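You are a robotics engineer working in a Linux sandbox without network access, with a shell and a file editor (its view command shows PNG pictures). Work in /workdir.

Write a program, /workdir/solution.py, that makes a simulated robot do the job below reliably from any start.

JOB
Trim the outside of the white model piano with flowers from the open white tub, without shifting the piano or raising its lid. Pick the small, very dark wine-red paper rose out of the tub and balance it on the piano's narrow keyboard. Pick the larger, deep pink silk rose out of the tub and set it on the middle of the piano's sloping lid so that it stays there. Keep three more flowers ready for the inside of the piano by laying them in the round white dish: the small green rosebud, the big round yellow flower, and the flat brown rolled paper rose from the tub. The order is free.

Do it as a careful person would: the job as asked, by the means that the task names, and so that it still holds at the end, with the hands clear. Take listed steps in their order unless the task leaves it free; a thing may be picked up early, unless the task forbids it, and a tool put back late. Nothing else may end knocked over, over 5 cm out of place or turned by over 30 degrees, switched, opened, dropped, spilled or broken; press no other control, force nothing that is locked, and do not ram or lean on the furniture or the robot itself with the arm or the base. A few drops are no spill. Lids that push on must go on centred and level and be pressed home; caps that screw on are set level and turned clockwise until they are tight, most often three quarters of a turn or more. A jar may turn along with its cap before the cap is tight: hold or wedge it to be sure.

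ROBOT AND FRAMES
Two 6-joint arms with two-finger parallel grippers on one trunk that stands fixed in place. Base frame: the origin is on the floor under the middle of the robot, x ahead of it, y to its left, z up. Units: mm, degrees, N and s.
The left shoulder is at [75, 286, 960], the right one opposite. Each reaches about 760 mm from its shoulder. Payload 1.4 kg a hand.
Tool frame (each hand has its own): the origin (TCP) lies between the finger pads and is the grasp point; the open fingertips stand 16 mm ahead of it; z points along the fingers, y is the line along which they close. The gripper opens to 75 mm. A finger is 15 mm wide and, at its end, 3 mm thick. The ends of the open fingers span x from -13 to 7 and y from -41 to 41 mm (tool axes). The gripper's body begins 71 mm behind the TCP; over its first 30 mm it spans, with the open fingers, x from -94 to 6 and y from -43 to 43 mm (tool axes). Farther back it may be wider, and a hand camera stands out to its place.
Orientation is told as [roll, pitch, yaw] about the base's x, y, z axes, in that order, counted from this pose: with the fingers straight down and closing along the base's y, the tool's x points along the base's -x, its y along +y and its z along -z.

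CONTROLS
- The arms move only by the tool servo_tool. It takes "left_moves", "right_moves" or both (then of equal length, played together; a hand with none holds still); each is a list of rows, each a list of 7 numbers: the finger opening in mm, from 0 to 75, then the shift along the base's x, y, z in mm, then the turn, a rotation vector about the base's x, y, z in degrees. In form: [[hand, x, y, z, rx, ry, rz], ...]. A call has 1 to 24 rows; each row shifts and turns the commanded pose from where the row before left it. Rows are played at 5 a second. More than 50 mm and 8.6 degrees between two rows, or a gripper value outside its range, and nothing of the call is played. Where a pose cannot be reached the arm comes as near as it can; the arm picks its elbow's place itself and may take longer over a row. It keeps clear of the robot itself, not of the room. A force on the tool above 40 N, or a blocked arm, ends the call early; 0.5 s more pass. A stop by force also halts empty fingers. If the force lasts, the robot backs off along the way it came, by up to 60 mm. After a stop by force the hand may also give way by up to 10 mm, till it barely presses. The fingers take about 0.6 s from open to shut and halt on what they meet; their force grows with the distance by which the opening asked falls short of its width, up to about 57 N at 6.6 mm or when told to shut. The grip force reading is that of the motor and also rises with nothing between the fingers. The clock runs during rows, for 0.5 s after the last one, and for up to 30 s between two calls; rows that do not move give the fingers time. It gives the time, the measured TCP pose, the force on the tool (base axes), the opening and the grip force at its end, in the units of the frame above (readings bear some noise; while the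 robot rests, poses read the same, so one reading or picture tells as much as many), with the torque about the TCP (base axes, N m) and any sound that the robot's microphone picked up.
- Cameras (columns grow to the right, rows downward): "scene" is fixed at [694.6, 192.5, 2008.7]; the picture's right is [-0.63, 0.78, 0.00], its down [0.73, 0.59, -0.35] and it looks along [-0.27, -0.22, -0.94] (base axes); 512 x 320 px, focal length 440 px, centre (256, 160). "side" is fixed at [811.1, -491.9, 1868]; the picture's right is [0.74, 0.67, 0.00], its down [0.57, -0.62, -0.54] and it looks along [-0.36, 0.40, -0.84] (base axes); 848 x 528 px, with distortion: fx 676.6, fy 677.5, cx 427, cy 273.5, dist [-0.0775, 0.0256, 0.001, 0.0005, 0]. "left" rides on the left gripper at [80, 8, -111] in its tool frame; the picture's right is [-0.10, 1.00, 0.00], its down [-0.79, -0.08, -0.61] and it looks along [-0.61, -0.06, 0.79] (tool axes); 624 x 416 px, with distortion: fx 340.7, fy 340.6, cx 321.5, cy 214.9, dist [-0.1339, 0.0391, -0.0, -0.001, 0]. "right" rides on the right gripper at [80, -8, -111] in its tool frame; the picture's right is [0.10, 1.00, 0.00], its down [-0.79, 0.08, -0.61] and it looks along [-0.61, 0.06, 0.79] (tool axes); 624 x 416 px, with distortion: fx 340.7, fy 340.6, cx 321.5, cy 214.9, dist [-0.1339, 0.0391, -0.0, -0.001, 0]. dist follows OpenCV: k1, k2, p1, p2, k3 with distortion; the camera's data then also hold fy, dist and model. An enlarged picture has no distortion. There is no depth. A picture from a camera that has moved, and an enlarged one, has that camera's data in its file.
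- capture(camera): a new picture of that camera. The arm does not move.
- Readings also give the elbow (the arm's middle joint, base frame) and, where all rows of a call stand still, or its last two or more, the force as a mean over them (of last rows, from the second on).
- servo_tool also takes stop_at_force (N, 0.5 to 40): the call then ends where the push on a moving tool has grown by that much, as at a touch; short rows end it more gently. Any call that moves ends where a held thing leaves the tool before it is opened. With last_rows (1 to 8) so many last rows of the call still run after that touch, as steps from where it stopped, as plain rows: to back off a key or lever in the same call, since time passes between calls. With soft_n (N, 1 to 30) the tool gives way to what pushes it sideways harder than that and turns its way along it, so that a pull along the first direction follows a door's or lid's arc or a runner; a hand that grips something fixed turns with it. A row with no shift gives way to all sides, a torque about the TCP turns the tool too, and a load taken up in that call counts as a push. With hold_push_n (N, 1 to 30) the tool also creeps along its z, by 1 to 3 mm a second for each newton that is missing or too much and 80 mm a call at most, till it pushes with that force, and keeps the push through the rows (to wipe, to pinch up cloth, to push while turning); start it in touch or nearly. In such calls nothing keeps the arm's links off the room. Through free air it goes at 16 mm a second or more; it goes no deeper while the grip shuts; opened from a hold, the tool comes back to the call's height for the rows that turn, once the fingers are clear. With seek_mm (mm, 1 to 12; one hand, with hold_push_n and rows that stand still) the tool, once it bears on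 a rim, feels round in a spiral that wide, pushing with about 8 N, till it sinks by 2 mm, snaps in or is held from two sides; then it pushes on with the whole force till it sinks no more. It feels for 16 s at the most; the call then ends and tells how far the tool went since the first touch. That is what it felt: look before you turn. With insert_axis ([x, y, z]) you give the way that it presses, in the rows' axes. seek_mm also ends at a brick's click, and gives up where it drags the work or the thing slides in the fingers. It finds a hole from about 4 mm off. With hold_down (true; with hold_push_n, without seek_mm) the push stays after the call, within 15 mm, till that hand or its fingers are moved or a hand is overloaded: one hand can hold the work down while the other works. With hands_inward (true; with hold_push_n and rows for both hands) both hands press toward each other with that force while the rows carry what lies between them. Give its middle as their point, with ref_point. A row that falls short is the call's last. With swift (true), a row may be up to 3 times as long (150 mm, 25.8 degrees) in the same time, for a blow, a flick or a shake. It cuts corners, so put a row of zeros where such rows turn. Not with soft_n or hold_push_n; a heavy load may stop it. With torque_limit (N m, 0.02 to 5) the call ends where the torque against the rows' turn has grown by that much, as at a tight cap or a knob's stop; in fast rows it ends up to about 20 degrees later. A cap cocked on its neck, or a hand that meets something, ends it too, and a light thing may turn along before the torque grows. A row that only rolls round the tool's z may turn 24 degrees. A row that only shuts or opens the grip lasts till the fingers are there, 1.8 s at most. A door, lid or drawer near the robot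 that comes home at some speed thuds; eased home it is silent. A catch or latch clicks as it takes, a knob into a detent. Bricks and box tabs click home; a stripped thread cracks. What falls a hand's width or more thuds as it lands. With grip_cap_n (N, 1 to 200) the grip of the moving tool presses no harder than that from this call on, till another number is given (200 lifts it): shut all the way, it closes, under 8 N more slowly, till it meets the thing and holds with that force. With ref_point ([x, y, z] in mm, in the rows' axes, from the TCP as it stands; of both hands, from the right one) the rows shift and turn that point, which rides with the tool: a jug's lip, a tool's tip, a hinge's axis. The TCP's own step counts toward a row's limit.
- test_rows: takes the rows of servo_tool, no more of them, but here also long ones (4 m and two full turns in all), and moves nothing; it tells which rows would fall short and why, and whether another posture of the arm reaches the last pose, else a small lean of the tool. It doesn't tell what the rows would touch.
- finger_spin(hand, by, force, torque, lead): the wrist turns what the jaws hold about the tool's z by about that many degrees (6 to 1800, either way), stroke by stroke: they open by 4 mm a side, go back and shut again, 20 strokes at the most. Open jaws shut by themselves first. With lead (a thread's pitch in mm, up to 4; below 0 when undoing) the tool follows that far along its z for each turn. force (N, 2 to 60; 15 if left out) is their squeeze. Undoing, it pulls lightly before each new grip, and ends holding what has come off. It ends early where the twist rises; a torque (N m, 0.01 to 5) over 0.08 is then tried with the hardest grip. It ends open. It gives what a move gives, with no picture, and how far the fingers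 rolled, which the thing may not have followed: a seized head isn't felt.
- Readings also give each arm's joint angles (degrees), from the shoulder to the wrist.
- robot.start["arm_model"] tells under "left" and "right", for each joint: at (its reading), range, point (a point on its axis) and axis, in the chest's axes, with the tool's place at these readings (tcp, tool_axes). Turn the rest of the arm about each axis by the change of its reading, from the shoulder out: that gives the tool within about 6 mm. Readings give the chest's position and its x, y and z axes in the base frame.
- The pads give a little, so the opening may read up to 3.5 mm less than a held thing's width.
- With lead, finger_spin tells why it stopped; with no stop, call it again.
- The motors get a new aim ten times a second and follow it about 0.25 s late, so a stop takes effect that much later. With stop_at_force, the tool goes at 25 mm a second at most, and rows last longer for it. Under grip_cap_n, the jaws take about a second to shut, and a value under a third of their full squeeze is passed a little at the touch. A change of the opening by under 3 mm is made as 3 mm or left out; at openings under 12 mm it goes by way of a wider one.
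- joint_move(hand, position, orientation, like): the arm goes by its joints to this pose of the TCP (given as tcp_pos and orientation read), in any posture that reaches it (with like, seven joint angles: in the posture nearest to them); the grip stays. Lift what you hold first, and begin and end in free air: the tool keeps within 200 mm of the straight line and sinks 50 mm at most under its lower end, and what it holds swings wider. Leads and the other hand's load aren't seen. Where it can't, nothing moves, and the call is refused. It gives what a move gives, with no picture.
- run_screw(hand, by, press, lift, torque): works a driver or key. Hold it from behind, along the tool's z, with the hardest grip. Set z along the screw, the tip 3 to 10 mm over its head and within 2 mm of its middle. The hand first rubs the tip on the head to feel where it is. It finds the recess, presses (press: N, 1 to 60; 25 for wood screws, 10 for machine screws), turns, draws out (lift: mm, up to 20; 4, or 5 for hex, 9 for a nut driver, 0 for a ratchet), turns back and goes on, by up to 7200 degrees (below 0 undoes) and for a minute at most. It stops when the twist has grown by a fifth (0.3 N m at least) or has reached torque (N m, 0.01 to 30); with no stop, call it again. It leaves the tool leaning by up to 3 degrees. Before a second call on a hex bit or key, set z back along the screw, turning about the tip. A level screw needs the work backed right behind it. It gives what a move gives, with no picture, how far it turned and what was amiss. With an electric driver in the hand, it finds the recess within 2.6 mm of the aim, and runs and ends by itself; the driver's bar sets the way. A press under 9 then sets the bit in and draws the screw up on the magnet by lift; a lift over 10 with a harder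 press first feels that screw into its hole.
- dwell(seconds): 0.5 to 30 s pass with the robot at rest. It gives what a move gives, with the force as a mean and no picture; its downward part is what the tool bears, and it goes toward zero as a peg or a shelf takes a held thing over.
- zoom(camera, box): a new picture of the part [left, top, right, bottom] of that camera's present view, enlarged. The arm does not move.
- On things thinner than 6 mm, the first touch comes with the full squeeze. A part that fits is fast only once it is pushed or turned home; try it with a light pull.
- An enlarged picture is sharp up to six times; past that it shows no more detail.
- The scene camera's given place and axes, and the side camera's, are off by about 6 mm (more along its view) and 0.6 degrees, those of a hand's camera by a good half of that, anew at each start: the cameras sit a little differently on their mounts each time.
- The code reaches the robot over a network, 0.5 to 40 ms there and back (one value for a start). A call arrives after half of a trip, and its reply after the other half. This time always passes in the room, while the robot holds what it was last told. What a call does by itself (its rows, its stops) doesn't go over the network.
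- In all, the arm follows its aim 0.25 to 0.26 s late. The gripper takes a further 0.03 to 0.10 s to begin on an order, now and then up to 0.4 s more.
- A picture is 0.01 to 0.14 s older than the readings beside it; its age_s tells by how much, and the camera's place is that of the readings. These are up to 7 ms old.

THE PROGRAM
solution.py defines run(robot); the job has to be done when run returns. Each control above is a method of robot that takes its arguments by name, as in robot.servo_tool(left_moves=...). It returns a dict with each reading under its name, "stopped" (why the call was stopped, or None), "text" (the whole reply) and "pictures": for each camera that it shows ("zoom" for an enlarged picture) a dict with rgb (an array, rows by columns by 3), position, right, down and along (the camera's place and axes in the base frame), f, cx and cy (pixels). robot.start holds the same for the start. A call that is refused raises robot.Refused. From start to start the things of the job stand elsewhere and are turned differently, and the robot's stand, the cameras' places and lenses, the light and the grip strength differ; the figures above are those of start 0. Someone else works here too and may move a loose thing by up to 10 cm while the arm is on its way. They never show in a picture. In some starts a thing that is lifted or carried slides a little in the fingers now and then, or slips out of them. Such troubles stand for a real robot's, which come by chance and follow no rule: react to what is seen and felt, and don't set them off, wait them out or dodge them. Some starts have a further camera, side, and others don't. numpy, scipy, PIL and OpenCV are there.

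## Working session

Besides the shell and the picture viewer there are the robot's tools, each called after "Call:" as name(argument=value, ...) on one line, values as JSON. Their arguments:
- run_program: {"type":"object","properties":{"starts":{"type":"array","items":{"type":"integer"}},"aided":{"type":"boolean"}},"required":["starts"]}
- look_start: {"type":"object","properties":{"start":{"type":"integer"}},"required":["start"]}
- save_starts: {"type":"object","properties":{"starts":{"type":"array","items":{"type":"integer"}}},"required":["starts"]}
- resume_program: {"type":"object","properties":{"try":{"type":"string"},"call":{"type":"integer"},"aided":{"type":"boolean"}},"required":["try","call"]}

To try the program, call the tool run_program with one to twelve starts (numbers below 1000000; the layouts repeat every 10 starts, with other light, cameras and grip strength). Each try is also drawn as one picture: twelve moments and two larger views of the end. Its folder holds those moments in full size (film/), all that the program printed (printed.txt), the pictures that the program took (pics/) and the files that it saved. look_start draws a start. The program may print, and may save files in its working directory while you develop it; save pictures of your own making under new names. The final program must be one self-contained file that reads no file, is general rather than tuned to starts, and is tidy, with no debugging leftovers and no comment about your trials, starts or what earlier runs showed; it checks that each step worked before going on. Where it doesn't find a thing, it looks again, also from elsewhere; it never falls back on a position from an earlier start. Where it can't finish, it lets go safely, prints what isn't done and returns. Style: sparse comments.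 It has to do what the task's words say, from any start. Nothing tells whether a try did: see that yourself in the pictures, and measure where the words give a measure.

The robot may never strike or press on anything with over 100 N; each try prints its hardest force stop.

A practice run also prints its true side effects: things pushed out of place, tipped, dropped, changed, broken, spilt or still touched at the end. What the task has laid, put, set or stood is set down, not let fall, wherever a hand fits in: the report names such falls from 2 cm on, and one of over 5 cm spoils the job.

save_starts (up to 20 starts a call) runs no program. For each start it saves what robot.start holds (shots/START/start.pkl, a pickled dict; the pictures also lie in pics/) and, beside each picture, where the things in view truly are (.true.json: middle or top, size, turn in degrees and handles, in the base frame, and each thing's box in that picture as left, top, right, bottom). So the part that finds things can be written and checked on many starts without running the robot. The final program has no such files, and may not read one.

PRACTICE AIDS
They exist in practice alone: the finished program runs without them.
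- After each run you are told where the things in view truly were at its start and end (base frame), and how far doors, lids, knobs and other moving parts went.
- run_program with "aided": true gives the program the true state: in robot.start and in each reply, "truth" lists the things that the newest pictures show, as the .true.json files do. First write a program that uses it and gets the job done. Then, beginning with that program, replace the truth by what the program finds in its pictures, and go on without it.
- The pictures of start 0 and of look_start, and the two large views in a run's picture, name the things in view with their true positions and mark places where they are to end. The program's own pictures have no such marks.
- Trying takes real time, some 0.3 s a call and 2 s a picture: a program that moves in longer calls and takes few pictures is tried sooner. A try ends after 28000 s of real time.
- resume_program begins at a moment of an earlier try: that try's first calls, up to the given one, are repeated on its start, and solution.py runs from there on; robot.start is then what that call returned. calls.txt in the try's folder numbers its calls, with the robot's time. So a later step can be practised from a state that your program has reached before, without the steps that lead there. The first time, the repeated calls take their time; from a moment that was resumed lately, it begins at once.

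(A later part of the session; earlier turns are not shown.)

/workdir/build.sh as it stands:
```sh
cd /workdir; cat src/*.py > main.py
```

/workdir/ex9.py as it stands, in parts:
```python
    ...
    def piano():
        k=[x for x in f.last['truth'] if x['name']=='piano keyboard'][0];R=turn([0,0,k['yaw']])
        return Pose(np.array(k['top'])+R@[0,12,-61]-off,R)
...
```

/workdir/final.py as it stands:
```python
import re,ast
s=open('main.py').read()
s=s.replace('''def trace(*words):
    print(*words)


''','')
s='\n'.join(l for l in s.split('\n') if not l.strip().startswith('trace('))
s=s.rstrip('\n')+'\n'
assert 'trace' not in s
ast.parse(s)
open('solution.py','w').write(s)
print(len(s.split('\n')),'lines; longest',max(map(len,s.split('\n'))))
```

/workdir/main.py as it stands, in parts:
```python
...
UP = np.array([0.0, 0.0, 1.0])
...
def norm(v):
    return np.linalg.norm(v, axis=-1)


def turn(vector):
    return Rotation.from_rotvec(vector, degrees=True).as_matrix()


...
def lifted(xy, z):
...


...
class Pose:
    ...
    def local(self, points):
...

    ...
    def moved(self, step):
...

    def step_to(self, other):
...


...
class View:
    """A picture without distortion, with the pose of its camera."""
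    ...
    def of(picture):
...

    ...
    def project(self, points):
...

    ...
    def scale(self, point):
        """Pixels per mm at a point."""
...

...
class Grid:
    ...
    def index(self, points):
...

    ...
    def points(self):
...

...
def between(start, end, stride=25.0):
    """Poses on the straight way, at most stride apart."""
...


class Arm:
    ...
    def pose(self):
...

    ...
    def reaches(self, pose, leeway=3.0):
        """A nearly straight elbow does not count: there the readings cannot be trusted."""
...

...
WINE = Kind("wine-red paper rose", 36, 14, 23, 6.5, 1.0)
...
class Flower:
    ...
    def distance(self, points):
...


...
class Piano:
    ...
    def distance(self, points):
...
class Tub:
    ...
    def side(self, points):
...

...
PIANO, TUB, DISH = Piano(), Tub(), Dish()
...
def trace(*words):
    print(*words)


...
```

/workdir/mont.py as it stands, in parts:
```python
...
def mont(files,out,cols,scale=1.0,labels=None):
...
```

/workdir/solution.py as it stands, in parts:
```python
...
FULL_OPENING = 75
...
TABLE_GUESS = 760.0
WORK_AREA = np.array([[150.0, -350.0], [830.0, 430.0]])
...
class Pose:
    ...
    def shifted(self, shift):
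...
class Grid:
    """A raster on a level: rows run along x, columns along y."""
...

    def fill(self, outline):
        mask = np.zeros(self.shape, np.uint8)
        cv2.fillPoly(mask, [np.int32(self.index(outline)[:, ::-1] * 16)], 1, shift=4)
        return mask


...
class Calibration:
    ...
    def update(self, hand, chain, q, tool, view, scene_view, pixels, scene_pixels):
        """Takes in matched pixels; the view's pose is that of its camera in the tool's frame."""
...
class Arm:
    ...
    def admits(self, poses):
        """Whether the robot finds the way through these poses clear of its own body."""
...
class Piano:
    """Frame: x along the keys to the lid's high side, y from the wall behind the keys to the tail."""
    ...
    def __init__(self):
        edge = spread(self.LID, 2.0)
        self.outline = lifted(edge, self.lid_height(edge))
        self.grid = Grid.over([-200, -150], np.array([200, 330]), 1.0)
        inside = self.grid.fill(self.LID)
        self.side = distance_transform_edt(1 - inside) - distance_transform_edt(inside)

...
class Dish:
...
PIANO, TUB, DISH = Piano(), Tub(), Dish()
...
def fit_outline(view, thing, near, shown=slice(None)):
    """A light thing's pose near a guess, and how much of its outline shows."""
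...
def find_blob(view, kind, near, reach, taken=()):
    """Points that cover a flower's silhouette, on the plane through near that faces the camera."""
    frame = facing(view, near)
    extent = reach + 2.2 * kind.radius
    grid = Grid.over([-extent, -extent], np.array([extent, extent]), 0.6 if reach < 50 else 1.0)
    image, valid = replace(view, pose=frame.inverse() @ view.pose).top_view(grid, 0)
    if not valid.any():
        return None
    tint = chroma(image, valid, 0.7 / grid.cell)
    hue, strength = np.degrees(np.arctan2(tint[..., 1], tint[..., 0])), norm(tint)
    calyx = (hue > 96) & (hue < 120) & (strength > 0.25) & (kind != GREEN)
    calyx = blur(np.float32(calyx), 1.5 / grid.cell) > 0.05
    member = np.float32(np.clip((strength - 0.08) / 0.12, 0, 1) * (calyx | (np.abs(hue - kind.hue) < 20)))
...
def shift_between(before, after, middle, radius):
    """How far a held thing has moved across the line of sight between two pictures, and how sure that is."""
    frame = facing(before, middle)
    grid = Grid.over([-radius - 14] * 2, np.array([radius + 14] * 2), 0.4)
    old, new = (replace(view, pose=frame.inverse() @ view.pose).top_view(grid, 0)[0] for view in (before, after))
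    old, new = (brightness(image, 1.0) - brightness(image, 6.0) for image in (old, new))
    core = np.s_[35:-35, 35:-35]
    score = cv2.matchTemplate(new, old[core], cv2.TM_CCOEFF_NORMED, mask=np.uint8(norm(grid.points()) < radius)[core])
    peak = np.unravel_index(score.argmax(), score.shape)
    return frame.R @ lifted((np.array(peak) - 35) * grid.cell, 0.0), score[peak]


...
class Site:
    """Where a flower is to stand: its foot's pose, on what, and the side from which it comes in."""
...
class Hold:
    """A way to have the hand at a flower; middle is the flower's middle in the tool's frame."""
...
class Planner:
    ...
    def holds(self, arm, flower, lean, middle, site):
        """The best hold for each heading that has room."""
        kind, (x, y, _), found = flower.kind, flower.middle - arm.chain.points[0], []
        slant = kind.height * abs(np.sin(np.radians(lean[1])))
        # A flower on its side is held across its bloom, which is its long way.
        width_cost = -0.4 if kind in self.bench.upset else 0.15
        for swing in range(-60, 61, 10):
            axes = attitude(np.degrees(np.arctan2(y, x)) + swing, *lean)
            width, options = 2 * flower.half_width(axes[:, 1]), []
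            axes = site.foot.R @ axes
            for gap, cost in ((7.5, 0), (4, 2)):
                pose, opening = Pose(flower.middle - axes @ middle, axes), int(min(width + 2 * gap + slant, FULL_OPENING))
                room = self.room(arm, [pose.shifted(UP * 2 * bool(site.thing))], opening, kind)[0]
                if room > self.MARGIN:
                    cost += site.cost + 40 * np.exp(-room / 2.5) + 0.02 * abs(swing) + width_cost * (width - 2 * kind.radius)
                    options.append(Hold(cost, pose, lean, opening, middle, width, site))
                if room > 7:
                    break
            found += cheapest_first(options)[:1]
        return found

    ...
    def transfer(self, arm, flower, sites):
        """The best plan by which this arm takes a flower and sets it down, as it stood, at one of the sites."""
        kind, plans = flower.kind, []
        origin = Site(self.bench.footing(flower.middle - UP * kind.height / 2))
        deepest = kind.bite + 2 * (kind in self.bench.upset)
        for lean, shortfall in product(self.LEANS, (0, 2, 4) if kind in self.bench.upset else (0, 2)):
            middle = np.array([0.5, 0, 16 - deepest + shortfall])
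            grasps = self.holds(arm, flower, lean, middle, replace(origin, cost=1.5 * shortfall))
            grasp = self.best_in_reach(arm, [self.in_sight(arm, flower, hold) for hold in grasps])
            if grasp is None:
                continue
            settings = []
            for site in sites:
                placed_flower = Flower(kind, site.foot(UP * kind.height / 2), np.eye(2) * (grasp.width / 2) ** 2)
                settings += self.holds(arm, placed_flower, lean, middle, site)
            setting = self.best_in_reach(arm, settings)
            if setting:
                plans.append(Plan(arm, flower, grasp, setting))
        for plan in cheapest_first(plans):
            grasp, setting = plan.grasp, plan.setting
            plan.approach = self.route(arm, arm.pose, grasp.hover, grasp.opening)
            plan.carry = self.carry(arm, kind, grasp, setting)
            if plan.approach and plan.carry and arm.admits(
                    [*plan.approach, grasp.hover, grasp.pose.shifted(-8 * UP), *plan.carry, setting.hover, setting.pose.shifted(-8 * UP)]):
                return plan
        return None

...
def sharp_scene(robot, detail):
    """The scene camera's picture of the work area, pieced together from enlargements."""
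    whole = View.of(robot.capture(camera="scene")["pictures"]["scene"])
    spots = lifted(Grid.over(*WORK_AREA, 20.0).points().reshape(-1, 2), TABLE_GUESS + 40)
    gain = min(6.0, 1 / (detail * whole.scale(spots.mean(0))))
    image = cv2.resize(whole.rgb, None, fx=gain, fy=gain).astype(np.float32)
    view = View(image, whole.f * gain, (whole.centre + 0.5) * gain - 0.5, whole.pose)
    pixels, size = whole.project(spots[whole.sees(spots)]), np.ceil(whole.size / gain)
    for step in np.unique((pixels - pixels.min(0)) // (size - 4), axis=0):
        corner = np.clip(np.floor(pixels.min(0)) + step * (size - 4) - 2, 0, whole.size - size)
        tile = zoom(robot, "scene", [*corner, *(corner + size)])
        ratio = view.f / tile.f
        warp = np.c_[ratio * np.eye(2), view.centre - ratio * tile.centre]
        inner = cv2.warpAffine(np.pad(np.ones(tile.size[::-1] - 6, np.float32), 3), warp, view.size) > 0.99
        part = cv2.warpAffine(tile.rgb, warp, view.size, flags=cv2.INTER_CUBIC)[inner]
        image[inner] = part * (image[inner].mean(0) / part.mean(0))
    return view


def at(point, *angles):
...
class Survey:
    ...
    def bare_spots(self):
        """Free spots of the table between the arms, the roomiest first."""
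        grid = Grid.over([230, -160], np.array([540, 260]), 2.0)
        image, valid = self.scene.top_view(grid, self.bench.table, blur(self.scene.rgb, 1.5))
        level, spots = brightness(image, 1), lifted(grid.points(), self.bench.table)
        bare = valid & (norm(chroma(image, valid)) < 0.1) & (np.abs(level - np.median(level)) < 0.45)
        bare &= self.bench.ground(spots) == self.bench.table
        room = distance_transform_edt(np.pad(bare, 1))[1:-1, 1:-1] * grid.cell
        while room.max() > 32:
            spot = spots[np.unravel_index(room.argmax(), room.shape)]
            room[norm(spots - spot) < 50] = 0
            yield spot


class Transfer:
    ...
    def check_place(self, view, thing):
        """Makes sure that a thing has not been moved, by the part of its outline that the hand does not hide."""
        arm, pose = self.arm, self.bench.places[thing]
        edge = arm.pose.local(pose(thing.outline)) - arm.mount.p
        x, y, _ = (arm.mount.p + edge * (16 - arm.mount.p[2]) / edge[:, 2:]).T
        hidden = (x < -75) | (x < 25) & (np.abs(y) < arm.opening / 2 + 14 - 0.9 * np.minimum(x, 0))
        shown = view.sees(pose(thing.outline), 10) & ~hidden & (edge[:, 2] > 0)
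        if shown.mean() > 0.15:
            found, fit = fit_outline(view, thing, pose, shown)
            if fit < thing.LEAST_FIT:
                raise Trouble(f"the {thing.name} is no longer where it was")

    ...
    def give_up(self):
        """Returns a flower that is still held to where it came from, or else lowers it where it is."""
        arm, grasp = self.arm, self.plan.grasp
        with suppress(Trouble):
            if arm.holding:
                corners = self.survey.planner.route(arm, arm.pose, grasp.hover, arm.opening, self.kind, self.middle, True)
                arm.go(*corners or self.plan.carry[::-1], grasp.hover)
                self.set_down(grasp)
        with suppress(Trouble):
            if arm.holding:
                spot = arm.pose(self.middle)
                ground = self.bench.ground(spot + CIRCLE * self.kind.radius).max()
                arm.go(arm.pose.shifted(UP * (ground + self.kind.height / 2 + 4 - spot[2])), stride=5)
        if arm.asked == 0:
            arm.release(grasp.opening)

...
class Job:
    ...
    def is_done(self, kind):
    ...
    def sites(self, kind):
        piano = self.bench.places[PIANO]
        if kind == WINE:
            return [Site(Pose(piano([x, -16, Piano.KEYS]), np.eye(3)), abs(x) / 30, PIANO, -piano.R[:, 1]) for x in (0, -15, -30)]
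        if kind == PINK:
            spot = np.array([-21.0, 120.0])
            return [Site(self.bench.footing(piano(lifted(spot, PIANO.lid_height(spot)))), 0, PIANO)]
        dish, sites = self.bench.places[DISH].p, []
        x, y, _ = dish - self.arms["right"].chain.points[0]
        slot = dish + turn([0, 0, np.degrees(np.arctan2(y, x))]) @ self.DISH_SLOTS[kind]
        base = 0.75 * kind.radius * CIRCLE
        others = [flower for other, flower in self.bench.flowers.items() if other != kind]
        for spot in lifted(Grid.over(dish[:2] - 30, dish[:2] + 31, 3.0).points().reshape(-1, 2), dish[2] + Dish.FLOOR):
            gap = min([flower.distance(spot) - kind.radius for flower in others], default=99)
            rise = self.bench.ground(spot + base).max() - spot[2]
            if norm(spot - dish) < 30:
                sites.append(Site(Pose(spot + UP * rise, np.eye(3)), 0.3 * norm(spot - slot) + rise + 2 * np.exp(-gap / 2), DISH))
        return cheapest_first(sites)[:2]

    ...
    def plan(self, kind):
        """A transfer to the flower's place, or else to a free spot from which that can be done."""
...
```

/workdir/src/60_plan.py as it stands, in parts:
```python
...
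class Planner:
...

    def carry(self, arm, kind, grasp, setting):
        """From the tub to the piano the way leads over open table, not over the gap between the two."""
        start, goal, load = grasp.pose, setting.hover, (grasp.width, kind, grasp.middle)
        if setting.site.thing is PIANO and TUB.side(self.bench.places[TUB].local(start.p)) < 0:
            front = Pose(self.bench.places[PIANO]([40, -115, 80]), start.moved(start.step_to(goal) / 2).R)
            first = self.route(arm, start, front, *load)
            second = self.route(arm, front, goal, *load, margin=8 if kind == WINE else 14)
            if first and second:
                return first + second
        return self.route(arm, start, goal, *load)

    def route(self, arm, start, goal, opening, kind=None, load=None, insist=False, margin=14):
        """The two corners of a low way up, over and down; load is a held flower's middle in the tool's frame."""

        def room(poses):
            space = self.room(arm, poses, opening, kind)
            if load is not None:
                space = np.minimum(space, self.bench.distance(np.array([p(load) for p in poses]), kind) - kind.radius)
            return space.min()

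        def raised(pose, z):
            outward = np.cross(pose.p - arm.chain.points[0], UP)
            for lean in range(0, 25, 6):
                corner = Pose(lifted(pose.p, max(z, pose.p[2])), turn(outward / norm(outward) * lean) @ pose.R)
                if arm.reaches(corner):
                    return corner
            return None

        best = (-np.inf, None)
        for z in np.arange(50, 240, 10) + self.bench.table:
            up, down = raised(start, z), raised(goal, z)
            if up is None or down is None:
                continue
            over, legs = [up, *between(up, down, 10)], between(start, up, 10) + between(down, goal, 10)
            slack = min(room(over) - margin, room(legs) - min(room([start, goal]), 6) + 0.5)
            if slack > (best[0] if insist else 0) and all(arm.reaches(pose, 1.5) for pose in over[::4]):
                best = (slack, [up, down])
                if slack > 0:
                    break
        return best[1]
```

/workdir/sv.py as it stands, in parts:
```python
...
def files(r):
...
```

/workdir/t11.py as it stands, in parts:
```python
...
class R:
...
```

```bash
cd /workdir && python - <<'E'
def sub(f,a,b):
    s=open(f).read();assert s.count(a)==1,(f,a,s.count(a));open(f,'w').write(s.replace(a,b))
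s=open('src/60_plan.py').read()
i=s.index('    def carry(self')
s=s[:i]+'''    def carry(self, arm, kind, grasp, setting):
        """From the tub to the piano the way leads over open table, not over the gap between the two."""
        start, goal, load = grasp.pose, setting.hover, (grasp.width, kind, grasp.middle)
        if setting.site.thing is PIANO and TUB.side(self.bench.places[TUB].local(start.p)) < 0:
            front = Pose(self.bench.places[PIANO]([40, -115, 80]), start.moved(start.step_to(goal) / 2).R)
            first = self.route(arm, start, front, *load)
            second = self.route(arm, front, goal, *load, margin=8 if kind == WINE else 14)
            if first and second:
                return first + second
        return self.route(arm, start, goal, *load)

    def route(self, arm, start, goal, opening, kind=None, load=None, insist=False, margin=14):
        """The corners of a low way up, over and down; load is a held flower's middle in the tool's frame."""

        def room(poses):
            space = self.room(arm, poses, opening, kind)
            if load is not None:
                space = np.minimum(space, self.bench.distance(np.array([p(load) for p in poses]), kind) - kind.radius)
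            return space.min()

        def raised(pose, z):
            outward = np.cross(pose.p - arm.chain.points[0], UP)
            for lean in range(0, 25, 6):
                corner = Pose(lifted(pose.p, max(z, pose.p[2])), turn(outward / norm(outward) * lean) @ pose.R)
                if arm.reaches(corner):
                    return corner
            return None

        def early_descent(over):
            """A flower is brought down as soon as the way is free, so that it cannot fall far."""
            for corner, share in product(over, (0.4, 1)):
                low = goal.moved(goal.step_to(corner) * (1 - share) * [1, 1, 0, 1, 1, 1])
                way = between(corner, low, 10) + between(low, goal, 10)
                if room(way) > min(margin, room([goal]) - 0.5) and all(arm.reaches(pose, 1.5) for pose in way[::4]):
                    return [corner, low]
            return over[-1:]

        best = (-np.inf, None)
        for z in np.arange(50, 240, 10) + self.bench.table:
            up, down = raised(start, z), raised(goal, z)
            if up is None or down is None:
                continue
            over, legs = [up, *between(up, down, 10)], between(start, up, 10) + between(down, goal, 10)
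            slack = min(room(over) - margin, room(legs) - min(room([start, goal]), 6) + 0.5)
            if slack > (best[0] if insist else 0) and all(arm.reaches(pose, 1.5) for pose in over[::4]):
                if slack > 0:
                    return [up, *early_descent(over)] if load is not None and down.p[2] > goal.p[2] else [up, down]
                best = (slack, [up, down])
        return best[1]
'''
open('src/60_plan.py','w').write(s)
E
sh build.sh; python t11.py prgyw 0 3 4 2>&1 | sed 's/open.*rise//' | cut -c1-260
```

```text
-- 0 [ 539.23 -101.9   760.59] [[np.True_, np.True_, np.True_], [np.True_, np.True_, np.True_]]
pink s left (35, 0) yaw -21 -18  41.0 vis 1 [596. 130. 874.] elb 47.0 z 861.0 [[517, -101, 861], [454, -60, 861], [423, -39, 841], [423, -39, 931], [423, -39, 931], [490, 31, 929]] 10.0
rolled right (35, -6) yaw -16 71  35.0 vis 1 [ 333. -177.  769.] elb 67.0 z 841.0 [[585, -129, 861], [434, -162, 861], [329, -184, 824]] 6.3
green  right (10, 0) yaw 44 -29  35.0 vis 1 [ 318. -147.  769.] elb 77.0 z 817.0 [[385, 15, 811], [317, -146, 825]] 10.7
yellow right (5, 0) yaw 56 17  35.0 vis 1 [ 354. -150.  771.] elb 63.0 z 817.0 [[316, 84, 831], [333, -23, 831], [354, -150, 827]] 10.7
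wine-r right (45, 0) yaw 53 29  47.0 vis 1 [489.  45. 822.] elb 79.0 z 829.0 [[589, -81, 861], [450, -46, 861], [423, -39, 841], [423, -39, 841], [474, 37, 875]] 8.6
-- 3 [532.88 -53.03 760.95] 
pink s left (30, 0) yaw -48 -23  35.0 vis 1 [591. 179. 874.] elb 60.0 z 861.0 [[512, -51, 861], [449, -11, 861], [417, 9, 841], [417, 9, 931], [417, 9, 931], [485, 79, 929]] 10.4
rolled right (30, -6) yaw -11 71  35.0 vis 1 [ 322. -122.  769.] elb 49.0 z 841.0 [[580, -80, 861], [425, -109, 861], [319, -129, 825]] 7.1
green  right (10, 0) yaw 48 -20  35.0 vis 1 [304. -95. 769.] elb 62.0 z 817.0 [[387, 58, 811], [304, -95, 825]] 11.9
yellow right (0, 0) yaw 56 37  35.0 vis 1 [337. -92. 769.] elb 67.0 z 817.0 [[304, 58, 831], [304, 58, 831], [318, -2, 825]] 6.3
wine-r right (45, 0) yaw 57 33  53.0 vis 1 [483.  93. 822.] elb 73.0 z 836.0 [[583, -32, 861], [445, 2, 861], [417, 9, 841], [417, 9, 851], [469, 84, 876]] 5.3
-- 4 [ 532.42 -142.13  760.7 ] 
pink s left (45, 0) yaw -14 -22  71.0 vis 1 [585.  92. 874.] elb 50.0 z 861.0 [[509, -142, 861], [446, -102, 861], [415, -82, 841], [415, -82, 931], [415, -82, 931], [480, -10, 928]] 7.5
rolled right (30, -6) yaw -9 63  35.0 vis 1 [ 313. -174.  769.] elb 71.0 z 841.0 [[580, -169, 861], [425, -175, 861], [309, -180, 824]] 4.5
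green  right (15, 0) yaw 37 -27  35.0 vis 1 [ 301. -144.  769.] elb 99.0 z 817.0 [[391, -51, 821], [300, -143, 825]] 8.7
yellow right (0, 0) yaw 54 19  35.0 vis 1 [ 337. -147.  771.] elb 73.0 z 817.0 [[306, 42, 831], [323, -62, 831], [338, -147, 827]] 7.1
wine-r right (45, 0) yaw 59 36  53.0 vis 1 [479.   4. 822.] elb 81.0 z 835.0 [[582, -120, 861], [443, -88, 861], [415, -82, 841], [415, -82, 841], [465, -5, 875]] 6.6
```

```bash
cd /workdir && python - <<'E'
def sub(f,a,b):
    s=open(f).read();assert s.count(a)==1,(f,a,s.count(a));open(f,'w').write(s.replace(a,b))
sub('src/60_plan.py','''            for corner, share in product(over, (0.4, 1)):
                low = goal.moved(goal.step_to(corner) * (1 - share) * [1, 1, 0, 1, 1, 1])
                way = between(corner, low, 10) + between(low, goal, 10)
''','''            for corner in over:
                low = Pose(lifted(corner.p, goal.p[2]), corner.R)
                way = between(corner, low, 10) + between(low, goal, 10)
''')
sub('src/60_plan.py','if load is not None and down.p[2] > goal.p[2] else [up, down]','if load is not None and z > goal.p[2] + 10 else [up, down]')
E
sh build.sh; python t11.py prw 0 1 3 4 2>&1 | sed 's/open.*rise//' | cut -c1-260
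```

```text
-- 0 [ 539.23 -101.9   760.59] [[np.True_, np.True_, np.True_], [np.True_, np.True_, np.True_]]
pink s left (35, 0) yaw -21 -18  41.0 vis 1 [596. 130. 874.] elb 47.0 z 861.0 [[517, -101, 861], [423, -39, 861], [423, -39, 841], [423, -39, 931], [591, 135, 931]] 6.9
rolled right (35, -6) yaw -16 71  35.0 vis 1 [ 333. -177.  769.] elb 67.0 z 841.0 [[585, -129, 861], [405, -168, 861], [405, -168, 824]] 4.1
wine-r right (45, 0) yaw 53 29  47.0 vis 1 [489.  45. 822.] elb 79.0 z 829.0 [[589, -81, 861], [423, -39, 861], [423, -39, 841], [423, -39, 841], [474, 37, 875]] 5.5
-- 1 [ 476.22 -105.61  758.3 ] 
pink s left (30, 0) yaw -46 -20  35.0 vis 1 [534. 127. 871.] elb 65.0 z 878.0 [[455, -104, 858], [361, -43, 858], [361, -43, 838], [361, -43, 928], [529, 132, 928]] 8.5
rolled right (0, -6) yaw 79 77  71.0 vis 1 [ 274. -137.  766.] elb 55.0 z 853.0 [[529, -135, 858], [332, -136, 858], [332, -136, 822]] 5.8
wine-r right (45, 0) yaw 55 33  47.0 vis 1 [426.  41. 819.] elb 100.0 z 827.0 [[527, -84, 858], [361, -43, 858], [361, -43, 838], [361, -43, 838], [412, 33, 873]] 6.3
-- 3 [532.88 -53.03 760.95] 
pink s left (30, 0) yaw -48 -23  35.0 vis 1 [591. 179. 874.] elb 60.0 z 861.0 [[512, -51, 861], [417, 9, 861], [417, 9, 841], [417, 9, 931], [586, 183, 931]] 6.9
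rolled right (30, -6) yaw -11 71  35.0 vis 1 [ 322. -122.  769.] elb 49.0 z 841.0 [[580, -80, 861], [396, -114, 861], [396, -114, 825]] 4.3
wine-r right (45, 0) yaw 57 33  53.0 vis 1 [483.  93. 822.] elb 73.0 z 836.0 [[583, -32, 861], [417, 9, 861], [417, 9, 841], [417, 9, 851], [469, 84, 876]] 5.5
-- 4 [ 532.42 -142.13  760.7 ] 
pink s left (45, 0) yaw -14 -22  71.0 vis 1 [585.  92. 874.] elb 50.0 z 861.0 [[509, -142, 861], [415, -82, 861], [415, -82, 841], [415, -82, 931], [579, 97, 931]] 10.9
rolled right (30, -6) yaw -9 63  35.0 vis 1 [ 313. -174.  769.] elb 71.0 z 841.0 [[580, -169, 861], [396, -176, 861], [396, -176, 824]] 6.2
wine-r right (45, 0) yaw 59 36  53.0 vis 1 [479.   4. 822.] elb 81.0 z 835.0 [[582, -120, 861], [415, -82, 861], [415, -82, 841], [415, -82, 841], [465, -5, 875]] 9.2
```

```bash
cd /workdir && cat t18.py | head -40; cat dat.py; grep -l "" runs/0[6789]*/trace.txt | while read f; do python - "$f" <<'E'
import sys,re
f=sys.argv[1];last={};out=[]
for l in open(f):
    w=l.split()
    if len(w)>3 and w[1]=='true': last[w[2]]=list(map(int,re.findall(r'-?\d+',l.split('[')[1])))
    if len(w)>3 and w[1]=='PLAN':
        k=w[2][:4]
        if k in('pink','wine') and k in last and last[k][4]>12: out.append(f'{w[0]}:{k}{last[k]}')
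if out: print(f[5:-10],*out)
E
done
```

```text
from t11 import *
for i in range(len(D)):
    J=mkjob(i);s=J.survey;F=dict(J.bench.flowers);T=D[i][3]
    print(i,[(k.name[:4],f.middle.round().astype(int).tolist()) for k,f in F.items()],s.lost)
    # false finds when the true flower is masked as taken
    for k in KINDS:
        J.bench.flowers=dict(F)
        f=s.search(s.scene,k)
        if f: print('   false',k.name,f.middle)
import numpy as np;np.set_printoptions(suppress=True,linewidth=160,precision=2)
import pickle,glob,time,json,sys
from main import *
from mont import mont
RUNS=sorted(glob.glob('/workdir/runs/00[67]_start*'),key=lambda s:int(s.split('start')[-1]))
def load(r): return pickle.load(open(r+'/log.pkl','rb'))
def bgr(x): return np.ascontiguousarray(np.clip(x,0,255).astype('u1')[...,::-1])
067_start1 88:pink[479, 89, 886, 148, 158] 107:pink[479, 89, 886, 148, 158] 305:pink[479, 89, 886, 148, 158] 324:pink[479, 89, 886, 148, 158] 343:pink[479, 89, 886, 148, 158]
067_start13 215:wine[483, -71, 775, -63, 18]
074_start16 102:pink[558, 116, 884, 92, 150] 527:wine[545, -80, 776, 0, 74]
074_start17 341:wine[483, 99, 834, -161, 60] 380:wine[441, 83, 769, -1, 155]
074_start18 80:pink[566, 101, 894, -59, 56] 109:pink[566, 101, 894, -59, 56] 478:pink[559, 108, 893, -83, 80]
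076_start17 402:wine[384, 19, 769, -149, 155] 443:pink[535, -8, 778, -83, 18]
076_start18 392:wine[450, 30, 769, 2, 155]
076_start19 85:pink[548, -8, 903, -101, 34]
077_start20 271:wine[500, -91, 775, -85, 22]
077_start22 238:wine[414, 38, 772, 153, 22]
081_start29 78:pink[589, 99, 886, -117, 34]
081_start30 256:wine[478, 48, 834, -112, 51] 285:wine[476, 52, 834, -118, 50] 315:wine[474, 55, 834, -114, 51] 347:wine[473, 57, 834, -117, 51]
089_start102 88:pink[357, 173, 771, 103, 161]
```

```bash
cd /workdir && cat > t20.py <<'E'
import pickle,json,cv2,numpy as np,sys
from sv import files
from main import *
from mont import mont
C=[('074_start16',527,[545,-80,776]),('074_start17',380,[441,83,769]),('076_start17',402,[384,19,769]),('076_start18',392,[450,30,769]),('089_start102',88,[357,173,771]),('074_start18',80,[566,101,894]),('074_start18',478,[559,108,893]),('077_start22',238,[414,38,772])]
ims=[]
for r,n,p in C:
    r='runs/'+r;F=files(r);start,log=pickle.load(open(r+'/log.pkl','rb'));got=[]
    for rng,scene in ((range(n,n-14,-1),True),(range(n,n+9),False)):
        best=None
        for c in rng:
            if c in F and log[c-1][0]=='zoom' and (log[c-1][1]['camera']=='scene')==scene:
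                pic=dict(log[c-1][2]['pictures']['zoom']);pic['rgb']=cv2.imread(F[c]);v=View.of(pic);uv=v.project(np.array(p,float))
                m=min(*uv,*(v.size-uv))
                if m>0 and (best is None or (scene and m>best[0])): best=(m,v,uv)
        if best:
            m,v,uv=best;h=int(45*v.scale(np.array(p,float)));im=cv2.getRectSubPix(v.rgb,(2*h,2*h),tuple(map(float,uv)))
            ims.append(cv2.resize(im,(240,240)))
        else: ims.append(np.zeros((240,240,3),'u1'))
mont(ims,'v/a.png',4,1.0,[f'{c[0][-7:]} {c[1]}' for c in C for _ in (0,1)])
E
python t20.py
```

```text
(no output)
```

View /workdir/v/a.png

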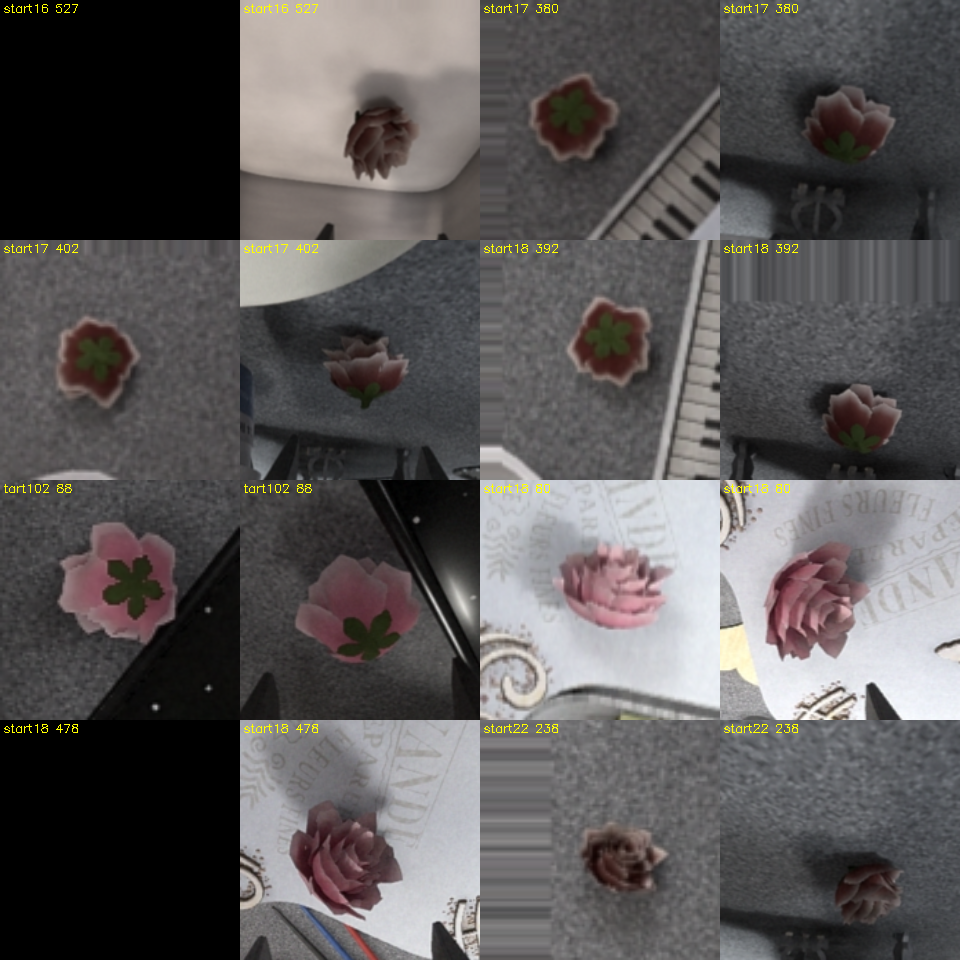

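```bash
cd /workdir && sh build.sh && python final.py && awk 'length>120 {print NR": "$0}' solution.py; python - <<'E'
import ast,re,collections
s=open('solution.py').read();t=ast.parse(s)
words=collections.Counter(re.findall(r'[A-Za-z_]\w*',s))
print('once:',[w for n in ast.walk(t) for w in ([n.name] if isinstance(n,(ast.FunctionDef,ast.ClassDef)) else [a.asname or a.name for a in n.names] if isinstance(n,(ast.Import,ast.ImportFrom)) else [n.id] if isinstance(n,ast.Name) and isinstance(n.ctx,ast.Store) else [n.attr] if isinstance(n,ast.Attribute) and isinstance(n.ctx,ast.Store) else []) if words[w]==1])
for f in ast.walk(t):
    if isinstance(f,ast.FunctionDef):
        st={n.id for n in ast.walk(f) if isinstance(n,ast.Name) and isinstance(n.ctx,ast.Store)}|{a.arg for a in f.args.args}
        ld={n.id for n in ast.walk(f) if isinstance(n,ast.Name) and isinstance(n.ctx,ast.Load)}
        u=st-ld-{'_','self'}
        if u: print(f.name,u)
E
```

```text
1425 lines; longest 139
769:         np.add.at(stencil, tuple(np.int32(np.round(edge / grid.cell) + half).T), np.gradient(edge, axis=0)[:, ::-1] * [-1, 1])
780:     pairs = [[(x + side * 0.9, y), (x + side * 2.6, y)] for x in Piano.BLACK_KEYS for side in (-1, 1) for y in (-4, -7, -10)]
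822:     ring = norm(np.moveaxis(np.mgrid[-int(1.6 * size):int(1.6 * size) + 1, -int(1.6 * size):int(1.6 * size) + 1], 0, -1)) / size
835:         outlines = cv2.findContours(cv2.morphologyEx(mask, cv2.MORPH_CLOSE, np.ones((5, 5))), cv2.RETR_EXTERNAL, cv2.CHAIN_APPROX_NONE)[0]
939:                 pose, opening = Pose(flower.middle - axes @ middle, axes), int(min(width + 2 * gap + slant, FULL_OPENING))
942:                     cost += site.cost + 40 * np.exp(-room / 2.5) + 0.02 * abs(swing) + width_cost * (width - 2 * kind.radius)
987:                     [*plan.approach, grasp.hover, grasp.pose.shifted(-8 * UP), *plan.carry, setting.hover, setting.pose.shifted(-8 * UP)]):
1107:         return pixels is not None and self.calibration.update(arm.hand, arm.chain, q, read, view, self.raw_scene, *pixels)
1171:             spots = lifted(Grid.over([270, -230], np.array([680, 330]), 100.0).points().reshape(-1, 2), self.bench.table + 15)
1317:                 corners = self.survey.planner.route(arm, arm.pose, grasp.hover, arm.opening, self.kind, self.middle, True)
1365:             return [Site(Pose(piano([x, -16, Piano.KEYS]), np.eye(3)), abs(x) / 30, PIANO, -piano.R[:, 1]) for x in (0, -15, -30)]
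1378:                 sites.append(Site(Pose(spot + UP * rise, np.eye(3)), 0.3 * norm(spot - slot) + rise + 2 * np.exp(-gap / 2), DISH))
1403:             due = [kind for kind in self.ORDER if kind in self.bench.flowers and not self.is_done(kind) and tries[kind] < self.TRIES]
once: ['__call__', '__matmul__']
check_place {'found'}
```

```bash
cd /workdir && python - <<'E'
def sub(f,a,b):
    f='src/'+f+'.py';s=open(f).read();assert s.count(a)==1,(f,a,s.count(a));open(f,'w').write(s.replace(a,b))
sub('55_sight','''        np.add.at(stencil, tuple(np.int32(np.round(edge / grid.cell) + half).T), np.gradient(edge, axis=0)[:, ::-1] * [-1, 1])
''','''        cells = np.int32(np.round(edge / grid.cell) + half)
        np.add.at(stencil, tuple(cells.T), np.gradient(edge, axis=0)[:, ::-1] * [-1, 1])
''')
sub('55_sight','''    pairs = [[(x + side * 0.9, y), (x + side * 2.6, y)] for x in Piano.BLACK_KEYS for side in (-1, 1) for y in (-4, -7, -10)]
''','''    pairs = [[(x + side * 0.9, y), (x + side * 2.6, y)]
             for x in Piano.BLACK_KEYS for side in (-1, 1) for y in (-4, -7, -10)]
''')
sub('55_sight','''    ring = norm(np.moveaxis(np.mgrid[-int(1.6 * size):int(1.6 * size) + 1, -int(1.6 * size):int(1.6 * size) + 1], 0, -1)) / size
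''','''    steps = np.arange(-int(1.6 * size), int(1.6 * size) + 1)
    ring = np.hypot(*np.meshgrid(steps, steps)) / size
''')
sub('55_sight','''        outlines = cv2.findContours(cv2.morphologyEx(mask, cv2.MORPH_CLOSE, np.ones((5, 5))), cv2.RETR_EXTERNAL, cv2.CHAIN_APPROX_NONE)[0]
''','''        mask = cv2.morphologyEx(mask, cv2.MORPH_CLOSE, np.ones((5, 5)))
        outlines = cv2.findContours(mask, cv2.RETR_EXTERNAL, cv2.CHAIN_APPROX_NONE)[0]
''')
sub('60_plan','''            axes = site.foot.R @ axes
            for gap, cost in ((7.5, 0), (4, 2)):
                pose, opening = Pose(flower.middle - axes @ middle, axes), int(min(width + 2 * gap + slant, FULL_OPENING))
                room = self.room(arm, [pose.shifted(UP * 2 * bool(site.thing))], opening, kind)[0]
                if room > self.MARGIN:
                    cost += site.cost + 40 * np.exp(-room / 2.5) + 0.02 * abs(swing) + width_cost * (width - 2 * kind.radius)
                    options.append(Hold(cost, pose, lean, opening, middle, width, site))
''','''            axes = site.foot.R @ axes
            pose = Pose(flower.middle - axes @ middle, axes)
            base_cost = site.cost + 0.02 * abs(swing) + width_cost * (width - 2 * kind.radius)
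            for gap, gap_cost in ((7.5, 0), (4, 2)):
                opening = int(min(width + 2 * gap + slant, FULL_OPENING))
                room = self.room(arm, [pose.shifted(UP * 2 * bool(site.thing))], opening, kind)[0]
                if room > self.MARGIN:
                    cost = base_cost + gap_cost + 40 * np.exp(-room / 2.5)
                    options.append(Hold(cost, pose, lean, opening, middle, width, site))
''')
sub('60_plan','''            if plan.approach and plan.carry and arm.admits(
                    [*plan.approach, grasp.hover, grasp.pose.shifted(-8 * UP), *plan.carry, setting.hover, setting.pose.shifted(-8 * UP)]):
''','''            if plan.approach and plan.carry and arm.admits([*plan.approach, grasp.hover, grasp.pose.shifted(-8 * UP),
                                                            *plan.carry, setting.hover, setting.pose.shifted(-8 * UP)]):
''')
sub('70_job','''        return pixels is not None and self.calibration.update(arm.hand, arm.chain, q, read, view, self.raw_scene, *pixels)
''','''        if pixels is None:
            return False
        return self.calibration.update(arm.hand, arm.chain, q, read, view, self.raw_scene, *pixels)
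''')
sub('70_job','''            spots = lifted(Grid.over([270, -230], np.array([680, 330]), 100.0).points().reshape(-1, 2), self.bench.table + 15)
''','''            spots = Grid.over([270, -230], [680, 330], 100.0).spots(self.bench.table + 15)
''')
sub('70_job','''    spots = lifted(Grid.over(*WORK_AREA, 20.0).points().reshape(-1, 2), TABLE_GUESS + 40)
''','''    spots = Grid.over(*WORK_AREA, 20.0).spots(TABLE_GUESS + 40)
''')
sub('70_job','''        for spot in lifted(Grid.over(dish[:2] - 30, dish[:2] + 31, 3.0).points().reshape(-1, 2), dish[2] + Dish.FLOOR):
''','''        for spot in Grid.over(dish[:2] - 30, dish[:2] + 31, 3.0).spots(dish[2] + Dish.FLOOR):
''')
sub('70_job','np.array([540, 260])','[540, 260]')
sub('50_bench','np.array([200, 330])','[200, 330]')
sub('55_sight','Grid.over([-extent, -extent], np.array([extent, extent]),','Grid.over([-extent, -extent], [extent, extent],')
sub('55_sight','np.array([radius + 14] * 2)','[radius + 14] * 2')
sub('10_base','''    def fill(self, outline):''','''    def spots(self, z):
        return lifted(self.points().reshape(-1, 2), z)

    def fill(self, outline):''')
sub('70_job','''        arm, grasp = self.arm, self.plan.grasp
        with suppress(Trouble):
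            if arm.holding:
                corners = self.survey.planner.route(arm, arm.pose, grasp.hover, arm.opening, self.kind, self.middle, True)
''','''        arm, grasp, planner = self.arm, self.plan.grasp, self.survey.planner
        with suppress(Trouble):
            if arm.holding:
                corners = planner.route(arm, arm.pose, grasp.hover, arm.opening, self.kind, self.middle, insist=True)
''')
sub('70_job','''            return [Site(Pose(piano([x, -16, Piano.KEYS]), np.eye(3)), abs(x) / 30, PIANO, -piano.R[:, 1]) for x in (0, -15, -30)]
''','''            return [Site(Pose(piano([x, -16, Piano.KEYS]), np.eye(3)), abs(x) / 30, PIANO, -piano.R[:, 1])
                    for x in (0, -15, -30)]
''')
sub('70_job','''                sites.append(Site(Pose(spot + UP * rise, np.eye(3)), 0.3 * norm(spot - slot) + rise + 2 * np.exp(-gap / 2), DISH))
''','''                cost = 0.3 * norm(spot - slot) + rise + 2 * np.exp(-gap / 2)
                sites.append(Site(Pose(spot + UP * rise, np.eye(3)), cost, DISH))
''')
sub('70_job','''            due = [kind for kind in self.ORDER if kind in self.bench.flowers and not self.is_done(kind) and tries[kind] < self.TRIES]
''','''            due = [kind for kind in self.ORDER
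                   if kind in self.bench.flowers and not self.is_done(kind) and tries[kind] < self.TRIES]
''')
sub('70_job','''            found, fit = fit_outline(view, thing, pose, shown)
            trace("  check", thing.name, round(shown.mean(), 2), round(fit, 2), found.p - pose.p)
''','''            _, fit = fit_outline(view, thing, pose, shown)
            trace("  check", thing.name, round(shown.mean(), 2), round(fit, 2))
''')
E
sh build.sh && python final.py && awk 'length>120 {print NR": "$0}' solution.py; python t11.py prgyw 0 2>&1 | sed 's/open.*rise//' | cut -c1-200; python t18.py 2>&1 | cut -c1-200 | head -4
```

```text
1439 lines; longest 120
-- 0 [ 539.23 -101.9   760.59] [[np.True_, np.True_, np.True_], [np.True_, np.True_, np.True_]]
pink s left (35, 0) yaw -21 -18  41.0 vis 1 [596. 130. 874.] elb 47.0 z 861.0 [[517, -101, 861], [423, -39, 861], [423, -39, 841], [423, -39, 931], [591, 135, 931]] 6.4
rolled right (35, -6) yaw -16 71  35.0 vis 1 [ 333. -177.  769.] elb 67.0 z 841.0 [[585, -129, 861], [405, -168, 861], [405, -168, 824]] 3.9
green  right (10, 0) yaw 44 -29  35.0 vis 1 [ 318. -147.  769.] elb 77.0 z 817.0 [[385, 15, 811], [317, -146, 825]] 6.2
yellow right (5, 0) yaw 56 17  35.0 vis 1 [ 354. -150.  771.] elb 63.0 z 817.0 [[316, 84, 831], [354, -150, 831]] 6.3
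wine-r right (45, 0) yaw 53 29  47.0 vis 1 [489.  45. 822.] elb 79.0 z 829.0 [[589, -81, 861], [423, -39, 861], [423, -39, 841], [423, -39, 841], [474, 37, 875]] 5.1
0 [('yell', [316, 84, 775]), ('pink', [520, -103, 779]), ('wine', [593, -76, 775]), ('gree', [386, 16, 774]), ('roll', [593, -132, 771])] set()
1 [('yell', [302, 112, 773]), ('pink', [457, -106, 776]), ('wine', [530, -79, 773]), ('gree', [312, -7, 771]), ('roll', [530, -135, 769])] set()
2 [('yell', [351, 131, 776]), ('pink', [509, -101, 780]), ('wine', [581, -75, 776]), ('gree', [380, 12, 775]), ('roll', [581, -131, 772])] set()
3 [('yell', [304, 58, 775]), ('pink', [514, -53, 779]), ('wine', [587, -27, 775]), ('gree', [387, 58, 774]), ('roll', [586, -82, 771])] set()
```

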